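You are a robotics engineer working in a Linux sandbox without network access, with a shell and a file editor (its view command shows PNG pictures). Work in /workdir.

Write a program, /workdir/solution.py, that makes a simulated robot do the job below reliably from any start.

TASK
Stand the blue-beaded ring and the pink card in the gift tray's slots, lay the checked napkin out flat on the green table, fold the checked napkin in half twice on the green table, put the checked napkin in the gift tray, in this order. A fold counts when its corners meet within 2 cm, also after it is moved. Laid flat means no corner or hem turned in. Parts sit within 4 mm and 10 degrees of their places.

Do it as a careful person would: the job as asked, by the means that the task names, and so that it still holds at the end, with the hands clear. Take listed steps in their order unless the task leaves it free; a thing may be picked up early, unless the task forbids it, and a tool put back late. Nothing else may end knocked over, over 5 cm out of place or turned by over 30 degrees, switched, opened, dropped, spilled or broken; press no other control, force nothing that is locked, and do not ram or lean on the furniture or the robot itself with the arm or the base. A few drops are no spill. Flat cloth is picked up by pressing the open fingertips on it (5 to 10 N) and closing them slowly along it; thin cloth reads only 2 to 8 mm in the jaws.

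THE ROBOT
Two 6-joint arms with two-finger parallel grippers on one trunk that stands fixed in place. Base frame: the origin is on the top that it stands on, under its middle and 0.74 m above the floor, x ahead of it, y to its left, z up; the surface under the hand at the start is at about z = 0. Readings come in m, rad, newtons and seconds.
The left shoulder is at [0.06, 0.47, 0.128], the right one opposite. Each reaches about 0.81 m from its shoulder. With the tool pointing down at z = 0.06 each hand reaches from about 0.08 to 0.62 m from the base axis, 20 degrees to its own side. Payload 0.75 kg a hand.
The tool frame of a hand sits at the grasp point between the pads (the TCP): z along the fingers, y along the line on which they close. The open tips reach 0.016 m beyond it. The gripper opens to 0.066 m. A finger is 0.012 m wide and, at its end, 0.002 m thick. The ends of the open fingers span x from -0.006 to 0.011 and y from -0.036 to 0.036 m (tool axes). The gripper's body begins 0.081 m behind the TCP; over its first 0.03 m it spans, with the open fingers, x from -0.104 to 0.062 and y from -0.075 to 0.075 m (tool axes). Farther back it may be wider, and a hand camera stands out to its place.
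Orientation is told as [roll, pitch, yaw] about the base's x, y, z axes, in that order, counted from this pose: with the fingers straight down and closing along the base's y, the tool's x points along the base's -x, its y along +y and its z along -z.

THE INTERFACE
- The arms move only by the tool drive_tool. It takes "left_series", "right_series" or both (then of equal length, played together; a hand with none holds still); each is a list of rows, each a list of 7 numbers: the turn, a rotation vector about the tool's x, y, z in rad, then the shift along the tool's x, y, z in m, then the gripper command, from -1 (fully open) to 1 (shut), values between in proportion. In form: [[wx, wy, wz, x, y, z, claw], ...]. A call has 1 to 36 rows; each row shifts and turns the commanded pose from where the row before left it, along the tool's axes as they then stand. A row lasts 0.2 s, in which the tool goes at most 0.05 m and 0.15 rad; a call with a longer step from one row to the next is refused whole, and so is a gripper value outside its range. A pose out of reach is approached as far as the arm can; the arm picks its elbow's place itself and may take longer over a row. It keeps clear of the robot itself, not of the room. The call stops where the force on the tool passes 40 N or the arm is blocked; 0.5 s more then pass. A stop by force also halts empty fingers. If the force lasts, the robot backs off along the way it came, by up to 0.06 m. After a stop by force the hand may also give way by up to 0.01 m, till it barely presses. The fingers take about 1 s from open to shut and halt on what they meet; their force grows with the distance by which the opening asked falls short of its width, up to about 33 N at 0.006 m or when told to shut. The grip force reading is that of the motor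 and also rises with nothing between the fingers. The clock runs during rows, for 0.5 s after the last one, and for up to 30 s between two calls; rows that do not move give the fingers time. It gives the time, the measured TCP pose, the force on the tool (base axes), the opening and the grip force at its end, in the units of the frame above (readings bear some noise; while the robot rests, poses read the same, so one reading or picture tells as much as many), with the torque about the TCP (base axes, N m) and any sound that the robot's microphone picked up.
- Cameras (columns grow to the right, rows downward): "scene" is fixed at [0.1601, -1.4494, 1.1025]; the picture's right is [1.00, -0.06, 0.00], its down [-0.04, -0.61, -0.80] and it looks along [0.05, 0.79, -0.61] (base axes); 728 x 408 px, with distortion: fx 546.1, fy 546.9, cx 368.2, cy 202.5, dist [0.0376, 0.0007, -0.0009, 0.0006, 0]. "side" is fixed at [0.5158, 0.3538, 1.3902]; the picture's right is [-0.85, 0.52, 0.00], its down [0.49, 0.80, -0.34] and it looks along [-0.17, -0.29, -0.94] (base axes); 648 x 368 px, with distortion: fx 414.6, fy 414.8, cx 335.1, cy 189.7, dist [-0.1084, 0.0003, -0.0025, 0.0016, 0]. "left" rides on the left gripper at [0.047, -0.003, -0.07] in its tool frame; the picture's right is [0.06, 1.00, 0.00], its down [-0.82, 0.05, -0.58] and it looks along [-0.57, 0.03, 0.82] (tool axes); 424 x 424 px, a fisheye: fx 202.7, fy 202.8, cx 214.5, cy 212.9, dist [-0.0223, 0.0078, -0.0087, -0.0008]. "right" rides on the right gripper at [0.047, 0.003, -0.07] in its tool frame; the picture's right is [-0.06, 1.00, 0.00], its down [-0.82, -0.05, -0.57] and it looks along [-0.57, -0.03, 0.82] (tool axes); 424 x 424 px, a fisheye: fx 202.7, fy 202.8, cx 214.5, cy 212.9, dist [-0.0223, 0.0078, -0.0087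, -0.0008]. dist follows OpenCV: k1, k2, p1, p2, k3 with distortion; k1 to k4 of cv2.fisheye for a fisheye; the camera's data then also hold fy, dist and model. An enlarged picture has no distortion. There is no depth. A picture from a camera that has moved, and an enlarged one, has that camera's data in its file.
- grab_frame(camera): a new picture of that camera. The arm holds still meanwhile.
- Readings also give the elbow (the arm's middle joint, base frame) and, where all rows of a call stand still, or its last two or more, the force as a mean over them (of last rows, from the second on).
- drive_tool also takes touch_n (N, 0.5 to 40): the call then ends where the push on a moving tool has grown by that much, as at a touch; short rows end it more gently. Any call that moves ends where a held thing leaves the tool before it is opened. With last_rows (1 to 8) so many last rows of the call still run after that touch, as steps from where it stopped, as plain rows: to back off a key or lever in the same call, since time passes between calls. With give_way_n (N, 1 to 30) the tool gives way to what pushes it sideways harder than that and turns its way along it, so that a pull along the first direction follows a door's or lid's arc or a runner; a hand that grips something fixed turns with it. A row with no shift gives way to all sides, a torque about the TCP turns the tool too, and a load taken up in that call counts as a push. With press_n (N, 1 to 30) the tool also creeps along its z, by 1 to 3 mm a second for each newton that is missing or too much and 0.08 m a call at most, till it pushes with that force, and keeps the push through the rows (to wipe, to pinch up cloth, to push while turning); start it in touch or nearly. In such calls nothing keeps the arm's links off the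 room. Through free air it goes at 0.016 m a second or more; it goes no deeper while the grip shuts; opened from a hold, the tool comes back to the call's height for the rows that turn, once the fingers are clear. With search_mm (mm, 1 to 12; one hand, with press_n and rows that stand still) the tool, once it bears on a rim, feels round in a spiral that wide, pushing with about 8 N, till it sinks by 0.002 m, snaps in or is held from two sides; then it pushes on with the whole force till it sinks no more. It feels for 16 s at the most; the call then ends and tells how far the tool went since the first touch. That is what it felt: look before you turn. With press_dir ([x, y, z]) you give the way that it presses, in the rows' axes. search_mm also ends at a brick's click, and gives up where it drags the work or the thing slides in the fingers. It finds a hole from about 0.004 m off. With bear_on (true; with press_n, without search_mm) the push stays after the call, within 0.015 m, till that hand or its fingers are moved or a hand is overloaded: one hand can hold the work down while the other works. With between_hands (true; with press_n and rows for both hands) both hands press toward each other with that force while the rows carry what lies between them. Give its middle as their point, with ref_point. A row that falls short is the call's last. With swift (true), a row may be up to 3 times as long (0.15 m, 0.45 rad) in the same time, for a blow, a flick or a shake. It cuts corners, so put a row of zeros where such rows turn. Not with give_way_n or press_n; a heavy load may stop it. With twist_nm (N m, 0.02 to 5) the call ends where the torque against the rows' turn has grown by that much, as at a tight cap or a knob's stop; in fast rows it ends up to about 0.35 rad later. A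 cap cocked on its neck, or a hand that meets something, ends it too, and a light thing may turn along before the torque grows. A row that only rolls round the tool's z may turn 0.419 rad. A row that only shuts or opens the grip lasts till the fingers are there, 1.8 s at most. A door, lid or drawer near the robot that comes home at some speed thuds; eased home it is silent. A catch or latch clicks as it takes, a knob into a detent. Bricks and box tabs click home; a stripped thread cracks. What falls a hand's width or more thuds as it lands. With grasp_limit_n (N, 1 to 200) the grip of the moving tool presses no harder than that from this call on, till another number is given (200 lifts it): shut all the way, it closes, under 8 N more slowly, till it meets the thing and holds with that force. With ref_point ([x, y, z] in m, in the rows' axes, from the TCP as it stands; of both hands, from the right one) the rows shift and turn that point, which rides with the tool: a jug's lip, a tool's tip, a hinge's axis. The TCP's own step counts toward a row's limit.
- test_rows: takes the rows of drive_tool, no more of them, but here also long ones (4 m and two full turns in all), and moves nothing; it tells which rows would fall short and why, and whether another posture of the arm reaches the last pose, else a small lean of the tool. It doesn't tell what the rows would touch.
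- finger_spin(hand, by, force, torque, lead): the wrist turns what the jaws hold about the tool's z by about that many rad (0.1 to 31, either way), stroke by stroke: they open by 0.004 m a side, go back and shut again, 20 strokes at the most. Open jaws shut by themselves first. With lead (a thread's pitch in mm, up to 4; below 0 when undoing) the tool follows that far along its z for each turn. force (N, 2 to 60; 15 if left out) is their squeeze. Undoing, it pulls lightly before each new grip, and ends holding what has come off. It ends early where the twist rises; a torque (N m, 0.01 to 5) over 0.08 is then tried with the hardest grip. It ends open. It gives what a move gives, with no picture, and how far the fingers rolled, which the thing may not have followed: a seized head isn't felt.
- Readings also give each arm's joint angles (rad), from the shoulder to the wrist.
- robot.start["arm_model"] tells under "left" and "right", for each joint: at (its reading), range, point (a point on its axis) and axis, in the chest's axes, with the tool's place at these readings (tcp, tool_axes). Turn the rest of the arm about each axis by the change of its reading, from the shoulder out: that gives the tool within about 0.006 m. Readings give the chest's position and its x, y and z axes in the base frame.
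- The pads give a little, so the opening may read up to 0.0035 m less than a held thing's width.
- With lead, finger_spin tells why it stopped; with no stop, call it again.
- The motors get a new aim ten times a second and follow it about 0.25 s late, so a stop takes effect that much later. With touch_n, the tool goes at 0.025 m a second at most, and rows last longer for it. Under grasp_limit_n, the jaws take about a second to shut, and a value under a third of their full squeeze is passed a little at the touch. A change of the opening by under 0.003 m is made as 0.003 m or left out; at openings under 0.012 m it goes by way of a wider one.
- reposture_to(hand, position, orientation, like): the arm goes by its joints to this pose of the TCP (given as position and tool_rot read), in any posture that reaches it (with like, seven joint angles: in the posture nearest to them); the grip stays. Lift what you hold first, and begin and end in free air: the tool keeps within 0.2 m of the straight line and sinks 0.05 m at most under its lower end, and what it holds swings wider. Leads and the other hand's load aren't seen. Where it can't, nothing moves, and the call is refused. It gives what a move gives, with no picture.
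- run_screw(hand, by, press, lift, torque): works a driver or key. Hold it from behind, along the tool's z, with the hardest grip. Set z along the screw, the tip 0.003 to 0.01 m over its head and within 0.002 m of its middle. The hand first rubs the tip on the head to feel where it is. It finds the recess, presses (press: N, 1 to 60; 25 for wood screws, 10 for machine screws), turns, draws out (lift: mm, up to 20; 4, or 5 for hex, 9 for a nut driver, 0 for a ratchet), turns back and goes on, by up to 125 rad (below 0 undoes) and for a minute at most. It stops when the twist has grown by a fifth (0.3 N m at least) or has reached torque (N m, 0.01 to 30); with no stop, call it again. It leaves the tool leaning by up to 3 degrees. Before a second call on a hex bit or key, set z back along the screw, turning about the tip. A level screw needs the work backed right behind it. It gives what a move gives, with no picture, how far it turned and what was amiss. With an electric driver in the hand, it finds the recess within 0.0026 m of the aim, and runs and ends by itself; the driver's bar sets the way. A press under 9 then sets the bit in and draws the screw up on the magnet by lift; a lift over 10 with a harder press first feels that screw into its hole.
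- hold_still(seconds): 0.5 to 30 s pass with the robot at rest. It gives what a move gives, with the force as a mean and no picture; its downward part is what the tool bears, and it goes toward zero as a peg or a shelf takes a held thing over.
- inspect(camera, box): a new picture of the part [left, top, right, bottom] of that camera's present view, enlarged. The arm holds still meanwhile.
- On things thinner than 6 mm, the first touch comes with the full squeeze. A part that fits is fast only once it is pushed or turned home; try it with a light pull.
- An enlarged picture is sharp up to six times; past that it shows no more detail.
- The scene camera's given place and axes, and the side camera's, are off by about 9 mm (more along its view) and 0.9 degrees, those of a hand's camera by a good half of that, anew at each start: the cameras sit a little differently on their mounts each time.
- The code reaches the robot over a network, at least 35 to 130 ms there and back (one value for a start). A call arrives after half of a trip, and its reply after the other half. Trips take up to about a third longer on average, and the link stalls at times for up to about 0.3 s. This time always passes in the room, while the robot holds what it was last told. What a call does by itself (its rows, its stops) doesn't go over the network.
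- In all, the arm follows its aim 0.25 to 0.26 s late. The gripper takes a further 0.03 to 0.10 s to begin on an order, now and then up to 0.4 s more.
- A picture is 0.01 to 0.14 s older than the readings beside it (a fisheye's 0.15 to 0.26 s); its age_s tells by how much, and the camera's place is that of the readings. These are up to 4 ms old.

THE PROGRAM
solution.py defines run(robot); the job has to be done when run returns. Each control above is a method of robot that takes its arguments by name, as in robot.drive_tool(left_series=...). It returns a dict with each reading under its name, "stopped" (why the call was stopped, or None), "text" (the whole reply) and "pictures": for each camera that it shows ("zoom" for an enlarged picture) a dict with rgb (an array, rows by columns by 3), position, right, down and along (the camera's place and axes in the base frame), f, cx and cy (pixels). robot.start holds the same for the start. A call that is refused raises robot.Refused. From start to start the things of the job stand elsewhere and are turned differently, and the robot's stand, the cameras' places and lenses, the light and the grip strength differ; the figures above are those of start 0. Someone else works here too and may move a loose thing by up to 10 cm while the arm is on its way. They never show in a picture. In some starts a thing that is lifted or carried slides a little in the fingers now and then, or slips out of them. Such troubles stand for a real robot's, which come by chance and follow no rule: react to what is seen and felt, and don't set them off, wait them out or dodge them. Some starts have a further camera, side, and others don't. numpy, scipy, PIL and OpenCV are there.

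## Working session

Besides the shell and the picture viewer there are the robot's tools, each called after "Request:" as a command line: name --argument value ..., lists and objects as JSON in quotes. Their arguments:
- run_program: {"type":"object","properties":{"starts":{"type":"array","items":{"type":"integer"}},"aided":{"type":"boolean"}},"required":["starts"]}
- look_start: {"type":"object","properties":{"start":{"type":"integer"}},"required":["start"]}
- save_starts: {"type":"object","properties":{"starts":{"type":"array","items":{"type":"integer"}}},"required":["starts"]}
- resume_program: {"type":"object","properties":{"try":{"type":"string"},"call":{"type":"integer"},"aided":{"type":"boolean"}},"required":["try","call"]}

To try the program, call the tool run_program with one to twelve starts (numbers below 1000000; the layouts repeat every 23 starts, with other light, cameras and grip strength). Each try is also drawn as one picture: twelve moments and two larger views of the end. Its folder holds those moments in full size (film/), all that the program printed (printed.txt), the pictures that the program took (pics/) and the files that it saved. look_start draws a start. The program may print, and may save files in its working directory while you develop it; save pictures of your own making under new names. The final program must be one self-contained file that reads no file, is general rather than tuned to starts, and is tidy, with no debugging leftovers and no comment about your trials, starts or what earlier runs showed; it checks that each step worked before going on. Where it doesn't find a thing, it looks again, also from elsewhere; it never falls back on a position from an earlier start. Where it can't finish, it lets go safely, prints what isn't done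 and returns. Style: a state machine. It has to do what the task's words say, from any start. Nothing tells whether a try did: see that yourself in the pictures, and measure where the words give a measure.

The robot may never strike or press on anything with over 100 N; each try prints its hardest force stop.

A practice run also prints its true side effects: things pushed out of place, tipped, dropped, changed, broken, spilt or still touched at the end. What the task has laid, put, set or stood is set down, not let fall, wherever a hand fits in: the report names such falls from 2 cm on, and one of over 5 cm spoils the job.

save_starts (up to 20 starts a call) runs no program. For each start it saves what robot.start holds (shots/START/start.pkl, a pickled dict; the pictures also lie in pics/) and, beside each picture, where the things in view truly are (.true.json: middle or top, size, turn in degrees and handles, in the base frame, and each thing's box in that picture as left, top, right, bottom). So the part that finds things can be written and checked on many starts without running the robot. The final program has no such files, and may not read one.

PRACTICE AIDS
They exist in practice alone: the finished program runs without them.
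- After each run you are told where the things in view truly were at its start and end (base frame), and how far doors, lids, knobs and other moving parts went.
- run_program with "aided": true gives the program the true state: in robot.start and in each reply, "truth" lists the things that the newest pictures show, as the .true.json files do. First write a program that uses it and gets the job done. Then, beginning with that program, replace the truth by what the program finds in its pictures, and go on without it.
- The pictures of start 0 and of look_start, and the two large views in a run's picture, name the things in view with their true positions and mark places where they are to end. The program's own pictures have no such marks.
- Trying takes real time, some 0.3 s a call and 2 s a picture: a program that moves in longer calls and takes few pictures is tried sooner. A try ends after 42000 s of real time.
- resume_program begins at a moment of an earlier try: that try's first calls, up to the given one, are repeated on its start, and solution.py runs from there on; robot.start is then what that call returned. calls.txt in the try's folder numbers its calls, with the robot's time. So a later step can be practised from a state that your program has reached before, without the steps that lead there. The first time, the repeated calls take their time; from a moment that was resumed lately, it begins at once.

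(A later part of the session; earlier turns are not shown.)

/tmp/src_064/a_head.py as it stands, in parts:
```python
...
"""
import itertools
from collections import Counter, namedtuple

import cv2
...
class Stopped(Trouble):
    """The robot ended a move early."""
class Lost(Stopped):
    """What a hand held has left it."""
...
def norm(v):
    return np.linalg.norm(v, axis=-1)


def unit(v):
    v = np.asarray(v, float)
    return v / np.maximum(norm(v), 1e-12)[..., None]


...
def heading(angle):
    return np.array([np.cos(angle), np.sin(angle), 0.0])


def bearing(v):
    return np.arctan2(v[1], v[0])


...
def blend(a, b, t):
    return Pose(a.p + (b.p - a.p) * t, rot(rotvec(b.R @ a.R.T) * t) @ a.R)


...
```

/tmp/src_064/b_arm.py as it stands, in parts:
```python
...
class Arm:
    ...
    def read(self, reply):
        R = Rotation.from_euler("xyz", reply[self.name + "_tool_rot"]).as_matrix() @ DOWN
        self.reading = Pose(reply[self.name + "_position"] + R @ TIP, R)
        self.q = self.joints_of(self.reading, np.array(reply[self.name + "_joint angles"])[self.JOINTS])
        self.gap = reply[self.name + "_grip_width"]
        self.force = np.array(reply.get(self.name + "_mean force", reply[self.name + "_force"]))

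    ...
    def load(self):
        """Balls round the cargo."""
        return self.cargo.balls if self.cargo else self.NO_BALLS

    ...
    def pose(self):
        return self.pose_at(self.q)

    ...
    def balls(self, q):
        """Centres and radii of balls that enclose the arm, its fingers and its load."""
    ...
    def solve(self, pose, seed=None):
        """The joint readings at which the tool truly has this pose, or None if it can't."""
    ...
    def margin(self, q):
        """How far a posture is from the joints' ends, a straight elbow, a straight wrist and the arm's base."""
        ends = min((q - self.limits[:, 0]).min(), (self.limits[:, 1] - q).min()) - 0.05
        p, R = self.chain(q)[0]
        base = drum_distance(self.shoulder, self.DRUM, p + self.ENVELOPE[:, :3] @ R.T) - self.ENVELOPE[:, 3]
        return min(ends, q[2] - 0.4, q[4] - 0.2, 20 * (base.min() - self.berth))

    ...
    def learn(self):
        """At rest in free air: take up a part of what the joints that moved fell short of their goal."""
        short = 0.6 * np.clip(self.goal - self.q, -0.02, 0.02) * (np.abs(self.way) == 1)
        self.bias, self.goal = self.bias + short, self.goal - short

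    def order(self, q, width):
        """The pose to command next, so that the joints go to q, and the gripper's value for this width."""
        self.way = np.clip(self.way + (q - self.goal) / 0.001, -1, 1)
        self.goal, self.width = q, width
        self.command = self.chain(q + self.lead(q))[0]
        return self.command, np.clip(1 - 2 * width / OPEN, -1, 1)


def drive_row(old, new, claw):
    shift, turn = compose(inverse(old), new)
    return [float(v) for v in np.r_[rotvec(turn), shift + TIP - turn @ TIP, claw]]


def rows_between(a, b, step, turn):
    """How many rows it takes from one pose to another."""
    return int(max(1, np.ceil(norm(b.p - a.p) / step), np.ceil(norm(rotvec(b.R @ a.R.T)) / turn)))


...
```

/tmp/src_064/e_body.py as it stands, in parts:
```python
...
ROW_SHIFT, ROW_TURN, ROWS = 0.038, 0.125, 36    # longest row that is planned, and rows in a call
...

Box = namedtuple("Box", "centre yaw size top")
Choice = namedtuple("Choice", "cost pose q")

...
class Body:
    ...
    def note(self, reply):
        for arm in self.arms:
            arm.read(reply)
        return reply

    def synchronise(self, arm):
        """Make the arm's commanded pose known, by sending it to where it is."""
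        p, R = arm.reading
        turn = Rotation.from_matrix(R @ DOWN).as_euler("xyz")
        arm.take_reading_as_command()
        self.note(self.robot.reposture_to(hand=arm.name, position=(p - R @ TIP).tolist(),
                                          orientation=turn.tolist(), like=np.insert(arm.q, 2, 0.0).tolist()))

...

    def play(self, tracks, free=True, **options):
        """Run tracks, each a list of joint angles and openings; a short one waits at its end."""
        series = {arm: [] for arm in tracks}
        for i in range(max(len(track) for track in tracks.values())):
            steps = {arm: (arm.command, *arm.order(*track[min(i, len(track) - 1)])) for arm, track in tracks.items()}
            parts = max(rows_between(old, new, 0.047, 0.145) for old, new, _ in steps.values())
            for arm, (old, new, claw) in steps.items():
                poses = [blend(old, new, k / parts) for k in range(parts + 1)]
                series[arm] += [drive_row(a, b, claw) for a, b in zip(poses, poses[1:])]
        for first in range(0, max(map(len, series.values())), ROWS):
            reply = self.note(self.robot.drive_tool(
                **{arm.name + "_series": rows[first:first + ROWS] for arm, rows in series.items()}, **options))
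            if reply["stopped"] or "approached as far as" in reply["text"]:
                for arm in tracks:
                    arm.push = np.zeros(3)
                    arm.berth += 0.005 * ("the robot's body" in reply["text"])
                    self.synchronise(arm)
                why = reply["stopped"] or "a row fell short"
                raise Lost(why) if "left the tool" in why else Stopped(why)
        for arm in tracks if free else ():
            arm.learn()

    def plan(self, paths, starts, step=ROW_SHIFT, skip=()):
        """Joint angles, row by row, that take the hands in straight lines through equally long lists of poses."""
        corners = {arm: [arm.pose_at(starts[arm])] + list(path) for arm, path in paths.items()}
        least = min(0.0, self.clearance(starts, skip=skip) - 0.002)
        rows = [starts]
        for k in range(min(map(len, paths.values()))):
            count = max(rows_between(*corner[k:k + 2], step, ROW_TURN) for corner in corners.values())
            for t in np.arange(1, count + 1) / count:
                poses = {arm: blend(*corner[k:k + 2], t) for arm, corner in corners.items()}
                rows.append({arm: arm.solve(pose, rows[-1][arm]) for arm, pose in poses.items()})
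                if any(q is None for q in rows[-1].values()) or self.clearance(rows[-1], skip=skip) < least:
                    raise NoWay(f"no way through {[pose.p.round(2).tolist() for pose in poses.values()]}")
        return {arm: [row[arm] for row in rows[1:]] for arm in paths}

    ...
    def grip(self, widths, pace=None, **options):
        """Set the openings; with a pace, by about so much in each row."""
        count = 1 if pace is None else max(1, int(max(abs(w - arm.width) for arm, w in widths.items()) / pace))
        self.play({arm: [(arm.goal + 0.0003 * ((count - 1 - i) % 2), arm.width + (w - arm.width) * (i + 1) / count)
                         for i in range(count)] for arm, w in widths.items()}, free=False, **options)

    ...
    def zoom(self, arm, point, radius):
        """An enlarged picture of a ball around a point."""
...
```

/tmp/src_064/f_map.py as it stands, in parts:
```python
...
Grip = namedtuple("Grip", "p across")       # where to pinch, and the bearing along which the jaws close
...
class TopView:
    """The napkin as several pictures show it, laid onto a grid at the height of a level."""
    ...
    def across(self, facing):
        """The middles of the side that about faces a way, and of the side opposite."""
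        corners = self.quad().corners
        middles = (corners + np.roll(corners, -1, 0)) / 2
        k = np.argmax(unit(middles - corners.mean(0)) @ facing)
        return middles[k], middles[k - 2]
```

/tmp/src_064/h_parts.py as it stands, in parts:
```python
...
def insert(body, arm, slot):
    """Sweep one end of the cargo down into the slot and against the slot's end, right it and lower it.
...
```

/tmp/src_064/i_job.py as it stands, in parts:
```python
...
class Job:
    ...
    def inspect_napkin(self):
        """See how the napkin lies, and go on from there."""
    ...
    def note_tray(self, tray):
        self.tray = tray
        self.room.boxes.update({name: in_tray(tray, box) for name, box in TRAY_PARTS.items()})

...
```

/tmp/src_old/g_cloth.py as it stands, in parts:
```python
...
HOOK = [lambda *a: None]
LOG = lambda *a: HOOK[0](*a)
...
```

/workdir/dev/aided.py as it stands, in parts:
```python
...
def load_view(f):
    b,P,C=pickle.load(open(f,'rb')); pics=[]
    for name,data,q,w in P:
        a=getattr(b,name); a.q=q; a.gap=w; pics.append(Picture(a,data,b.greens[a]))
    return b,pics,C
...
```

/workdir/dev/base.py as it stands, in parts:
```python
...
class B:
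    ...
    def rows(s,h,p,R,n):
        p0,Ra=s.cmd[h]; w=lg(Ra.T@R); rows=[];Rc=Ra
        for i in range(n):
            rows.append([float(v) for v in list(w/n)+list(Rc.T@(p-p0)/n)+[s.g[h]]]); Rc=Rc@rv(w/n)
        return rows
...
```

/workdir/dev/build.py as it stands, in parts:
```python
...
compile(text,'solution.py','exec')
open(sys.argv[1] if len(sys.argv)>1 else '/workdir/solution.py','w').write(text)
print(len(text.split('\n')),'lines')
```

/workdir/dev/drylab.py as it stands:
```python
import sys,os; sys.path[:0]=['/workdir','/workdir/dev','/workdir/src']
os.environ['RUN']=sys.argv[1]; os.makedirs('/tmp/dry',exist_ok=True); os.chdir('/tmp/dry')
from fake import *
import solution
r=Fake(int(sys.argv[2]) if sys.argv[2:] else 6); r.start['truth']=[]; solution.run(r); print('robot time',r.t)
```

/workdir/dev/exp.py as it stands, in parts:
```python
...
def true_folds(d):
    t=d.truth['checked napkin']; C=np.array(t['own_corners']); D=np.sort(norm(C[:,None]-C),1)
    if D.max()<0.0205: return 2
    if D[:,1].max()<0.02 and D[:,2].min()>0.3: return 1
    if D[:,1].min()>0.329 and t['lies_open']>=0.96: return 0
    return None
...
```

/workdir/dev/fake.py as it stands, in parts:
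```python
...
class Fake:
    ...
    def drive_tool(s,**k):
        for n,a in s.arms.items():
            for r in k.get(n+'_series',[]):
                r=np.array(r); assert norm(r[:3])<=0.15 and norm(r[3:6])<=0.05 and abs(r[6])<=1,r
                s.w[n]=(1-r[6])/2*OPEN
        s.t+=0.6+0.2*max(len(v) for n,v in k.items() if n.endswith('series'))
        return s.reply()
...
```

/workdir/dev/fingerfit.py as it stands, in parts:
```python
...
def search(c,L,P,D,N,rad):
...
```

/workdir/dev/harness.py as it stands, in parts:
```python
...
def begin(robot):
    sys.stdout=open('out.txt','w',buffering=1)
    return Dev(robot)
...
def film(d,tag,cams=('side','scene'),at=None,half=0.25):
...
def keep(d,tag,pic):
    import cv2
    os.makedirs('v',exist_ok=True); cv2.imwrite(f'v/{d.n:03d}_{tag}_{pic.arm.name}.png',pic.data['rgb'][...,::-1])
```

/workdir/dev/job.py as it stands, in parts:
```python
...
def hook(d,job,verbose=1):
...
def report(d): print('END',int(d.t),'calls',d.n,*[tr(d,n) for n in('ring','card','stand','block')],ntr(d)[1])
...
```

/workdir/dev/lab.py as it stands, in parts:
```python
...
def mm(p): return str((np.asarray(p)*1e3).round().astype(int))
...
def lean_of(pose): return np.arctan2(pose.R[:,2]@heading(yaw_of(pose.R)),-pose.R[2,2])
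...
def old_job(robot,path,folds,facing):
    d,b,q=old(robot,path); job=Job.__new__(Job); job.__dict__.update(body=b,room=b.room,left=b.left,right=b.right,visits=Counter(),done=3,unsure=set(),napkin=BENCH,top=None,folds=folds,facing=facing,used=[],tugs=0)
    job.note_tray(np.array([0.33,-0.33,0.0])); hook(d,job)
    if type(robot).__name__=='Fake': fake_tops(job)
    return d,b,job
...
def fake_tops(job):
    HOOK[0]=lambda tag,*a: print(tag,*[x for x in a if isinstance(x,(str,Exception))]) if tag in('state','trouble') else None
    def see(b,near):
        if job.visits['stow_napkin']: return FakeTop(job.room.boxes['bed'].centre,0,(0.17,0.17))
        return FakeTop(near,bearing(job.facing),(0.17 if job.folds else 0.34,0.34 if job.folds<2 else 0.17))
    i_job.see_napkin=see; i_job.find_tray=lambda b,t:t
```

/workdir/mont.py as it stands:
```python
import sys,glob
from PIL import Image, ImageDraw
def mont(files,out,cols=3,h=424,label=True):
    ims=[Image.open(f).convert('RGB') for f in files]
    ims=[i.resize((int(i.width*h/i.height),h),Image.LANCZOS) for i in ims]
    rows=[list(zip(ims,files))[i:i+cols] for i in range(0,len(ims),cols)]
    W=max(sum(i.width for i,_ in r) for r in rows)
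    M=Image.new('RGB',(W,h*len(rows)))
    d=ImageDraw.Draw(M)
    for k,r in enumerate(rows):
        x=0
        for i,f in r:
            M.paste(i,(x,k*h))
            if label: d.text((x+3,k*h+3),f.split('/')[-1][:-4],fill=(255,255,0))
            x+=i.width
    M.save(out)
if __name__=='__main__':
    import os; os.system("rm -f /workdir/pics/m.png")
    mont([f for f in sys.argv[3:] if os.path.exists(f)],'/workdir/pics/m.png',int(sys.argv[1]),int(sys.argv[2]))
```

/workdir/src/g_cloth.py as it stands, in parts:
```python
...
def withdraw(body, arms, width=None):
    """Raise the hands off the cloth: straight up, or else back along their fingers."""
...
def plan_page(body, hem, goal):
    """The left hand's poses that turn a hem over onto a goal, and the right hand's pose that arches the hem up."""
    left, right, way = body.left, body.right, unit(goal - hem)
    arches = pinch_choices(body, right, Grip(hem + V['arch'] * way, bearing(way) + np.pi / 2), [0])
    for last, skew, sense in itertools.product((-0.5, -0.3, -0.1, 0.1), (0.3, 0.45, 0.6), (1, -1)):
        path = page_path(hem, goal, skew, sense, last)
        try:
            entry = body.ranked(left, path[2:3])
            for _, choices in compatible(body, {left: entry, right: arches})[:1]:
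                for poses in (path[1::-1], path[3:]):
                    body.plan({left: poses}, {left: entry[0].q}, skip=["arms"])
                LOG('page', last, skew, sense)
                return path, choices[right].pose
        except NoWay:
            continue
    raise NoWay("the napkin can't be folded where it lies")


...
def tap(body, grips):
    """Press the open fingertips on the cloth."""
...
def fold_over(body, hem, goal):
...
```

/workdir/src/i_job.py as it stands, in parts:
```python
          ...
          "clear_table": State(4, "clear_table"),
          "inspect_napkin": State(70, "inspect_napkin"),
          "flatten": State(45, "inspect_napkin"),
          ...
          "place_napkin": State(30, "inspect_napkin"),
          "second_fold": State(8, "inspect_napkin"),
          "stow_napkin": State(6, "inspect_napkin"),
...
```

```bash
cd /workdir; python - <<'E'
s=open('src/g_cloth.py').read()
s=s.replace("itertools.product((-0.5, -0.3, -0.1, 0.1), (0.3, 0.45, 0.6), (1, -1))","itertools.product((-0.4, -0.2, 0.0, 0.2), (0.0, -0.2, -0.4, -0.6), (1, -1))")
open('src/g_cloth.py','w').write(s)
E
cat > solution.py <<'E'
import sys; sys.path.insert(0,'/workdir/dev')
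from clasp import *
@guarded
def run(robot):
    d,b,job=old_job(robot,'/workdir/runs/012_start6/fold0.pkl',1,X)
    L,R=b.arms; log0=HOOK[0]
    def log(tag,*a):
        if tag=='page': print(tag,*a)
        if tag=='cloth' and d.truth:
            if a[0] in('arched','entered','clasped'): keep(d,a[0],b.zoom(L,L.pose.p-0.02*Z,0.06))
            film(d,a[0],('scene',),[0.33,0.03,0.04],0.2); print(' ',d.n,a[0],mm(L.pose.p),L.gap,mm(R.pose.p),R.gap,'|',*map(mm,d.truth['checked napkin']['own_corners'])); return
        log0(tag,*a)
    HOOK[0]=log; u=heading(-2.35)
    Job.station=lambda s:(np.array([0.35,0.03,0]),heading(-0.78)); Job.finish=lambda s:None
    i_job.STATES['second_fold']=State(0,None)
    job.run('inspect_napkin')
    far,near=job.top.across(u); print(mm(near),mm(far))
    path=fold_over(b,near,far); u=unit(far-near)
    tap(b,{R:Grip((near+far)/2+0.032*u,bearing(u)+np.pi/2)}); LOG('cloth','tapped')
    b.grip({L:OPEN},pace=0.01); LOG('cloth','opened'); withdraw(b,[L])
    job.folds=2; job.napkin=far-0.085*u; job.inspect_napkin(); LOG('cloth','end'); report(d)
E
python dev/drylab.py 65
```

```text
state inspect_napkin
state place_napkin
state inspect_napkin
[470 151   2] [230 -91   2]
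page -0.4 -0.2 1
  138 arched [467 149  35] 0.066 [413  94   5] 0.04 | [390 161   4] [390 168   1] [ 386 -174    1] [ 393 -173    3]
  141 entered [446 127  35] 0.066 [413  94   5] 0.04 | [390 161   4] [390 168   1] [ 386 -174    1] [ 393 -173    3]
  144 clasped [453 134  32] 0.003 [413  94   5] 0.04 | [390 161   4] [390 168   1] [ 386 -174    1] [ 393 -173    3]
  149 aloft [350  30 150] 0.003 [ 340 -440  240] 0.064 | [390 161   4] [390 168   1] [ 386 -174    1] [ 393 -173    3]
  151 turned [250 -71  20] 0.003 [ 340 -440  240] 0.064 | [390 161   4] [390 168   1] [ 386 -174    1] [ 393 -173    3]
FAIL NoWay('no way through [[0.33, 0.01, 0.01]]') plan:125<follow:133<move:136<press:92<tap:517<run:19
robot time 44.800000000000004
```

```bash
cd /workdir; python - <<'E'
s=open('solution.py').read()
s=s.replace("""    tap(b,{R:Grip((near+far)/2+0.032*u,bearing(u)+np.pi/2)}); LOG('cloth','tapped')
    b.grip({L:OPEN},pace=0.01); LOG('cloth','opened'); withdraw(b,[L])
""","""    b.grip({L:OPEN},pace=0.01); LOG('cloth','opened'); withdraw(b,[L]); LOG('cloth','free')
    tap(b,{L:Grip((near+far)/2+0.025*u,bearing(u)+np.pi/2)}); LOG('cloth','tapped')
""")
open('solution.py','w').write(s)
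E
python dev/drylab.py 65 | tail -5
```

```text
  155 free [250 -71 105] 0.066 [ 340 -440  240] 0.064 | [390 161   4] [390 168   1] [ 386 -174    1] [ 393 -173    3]
  161 tapped [332  12  90] 0.066 [ 340 -440  240] 0.064 | [390 161   4] [390 168   1] [ 386 -174    1] [ 393 -173    3]
  162 end [332  12  90] 0.066 [ 340 -440  240] 0.064 | [390 161   4] [390 168   1] [ 386 -174    1] [ 393 -173    3]
END 51 calls 162 ring [127 292  38] y159 t0 card [236 428  38] y-68 t2 stand [237 429  13] y-68 t0 block [210 275  15] y-90 t0 open 0.50 top 16 pairs 7 8 [ 393 -173    3] [ 386 -174    1] [390 161   4] [390 168   1]
robot time 51.0
```

Request:
resume_program --try "012_start6" --call 124 --aided true

```text
start 6: the program ran to its end; ended at 232 s after 31 calls; force stops 0; side effects: gift napkin is still touched; picture: runs/065_start6/film.png
truly, at the start (base frame, m): blue-beaded ring middle [0.127, 0.292, 0.038], turned 159.0 degrees; pink card middle [0.236, 0.428, 0.038], turned -68.0 degrees; checked napkin middle [0.408, 0.293, 0.024], its own corners [[0.302, 0.297, 0.009], [0.389, 0.221, 0.001], [0.391, 0.221, 0.019], [0.433, 0.418, 0.003]], 19% lying open; green table top [0.33, 0.005, 0.0], turned -90.0 degrees; gift tray top [0.305, -0.33, 0.005], turned -90.0 degrees; card stand middle [0.237, 0.429, 0.013], turned -68.0 degrees; ring block middle [0.21, 0.275, 0.015], turned -90.0 degrees; gift tray middle [0.33, -0.33, 0.016], turned -90.0 degrees
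truly, at the end (base frame, m): blue-beaded ring middle [0.127, 0.292, 0.038], turned 159.0 degrees; pink card middle [0.236, 0.428, 0.038], turned -68.0 degrees; checked napkin middle [0.352, 0.025, 0.004], its own corners [[0.505, 0.105, 0.016], [0.503, 0.119, 0.01], [0.293, -0.152, 0.001], [0.298, -0.157, 0.005]], 46% lying open; green table top [0.33, 0.005, 0.0], turned -90.0 degrees; gift tray top [0.305, -0.33, 0.005], turned -90.0 degrees; ring block middle [0.21, 0.275, 0.015], turned -90.0 degrees; card stand middle [0.237, 0.429, 0.013], turned -68.0 degrees; gift tray middle [0.33, -0.33, 0.016], turned -90.0 degrees
```

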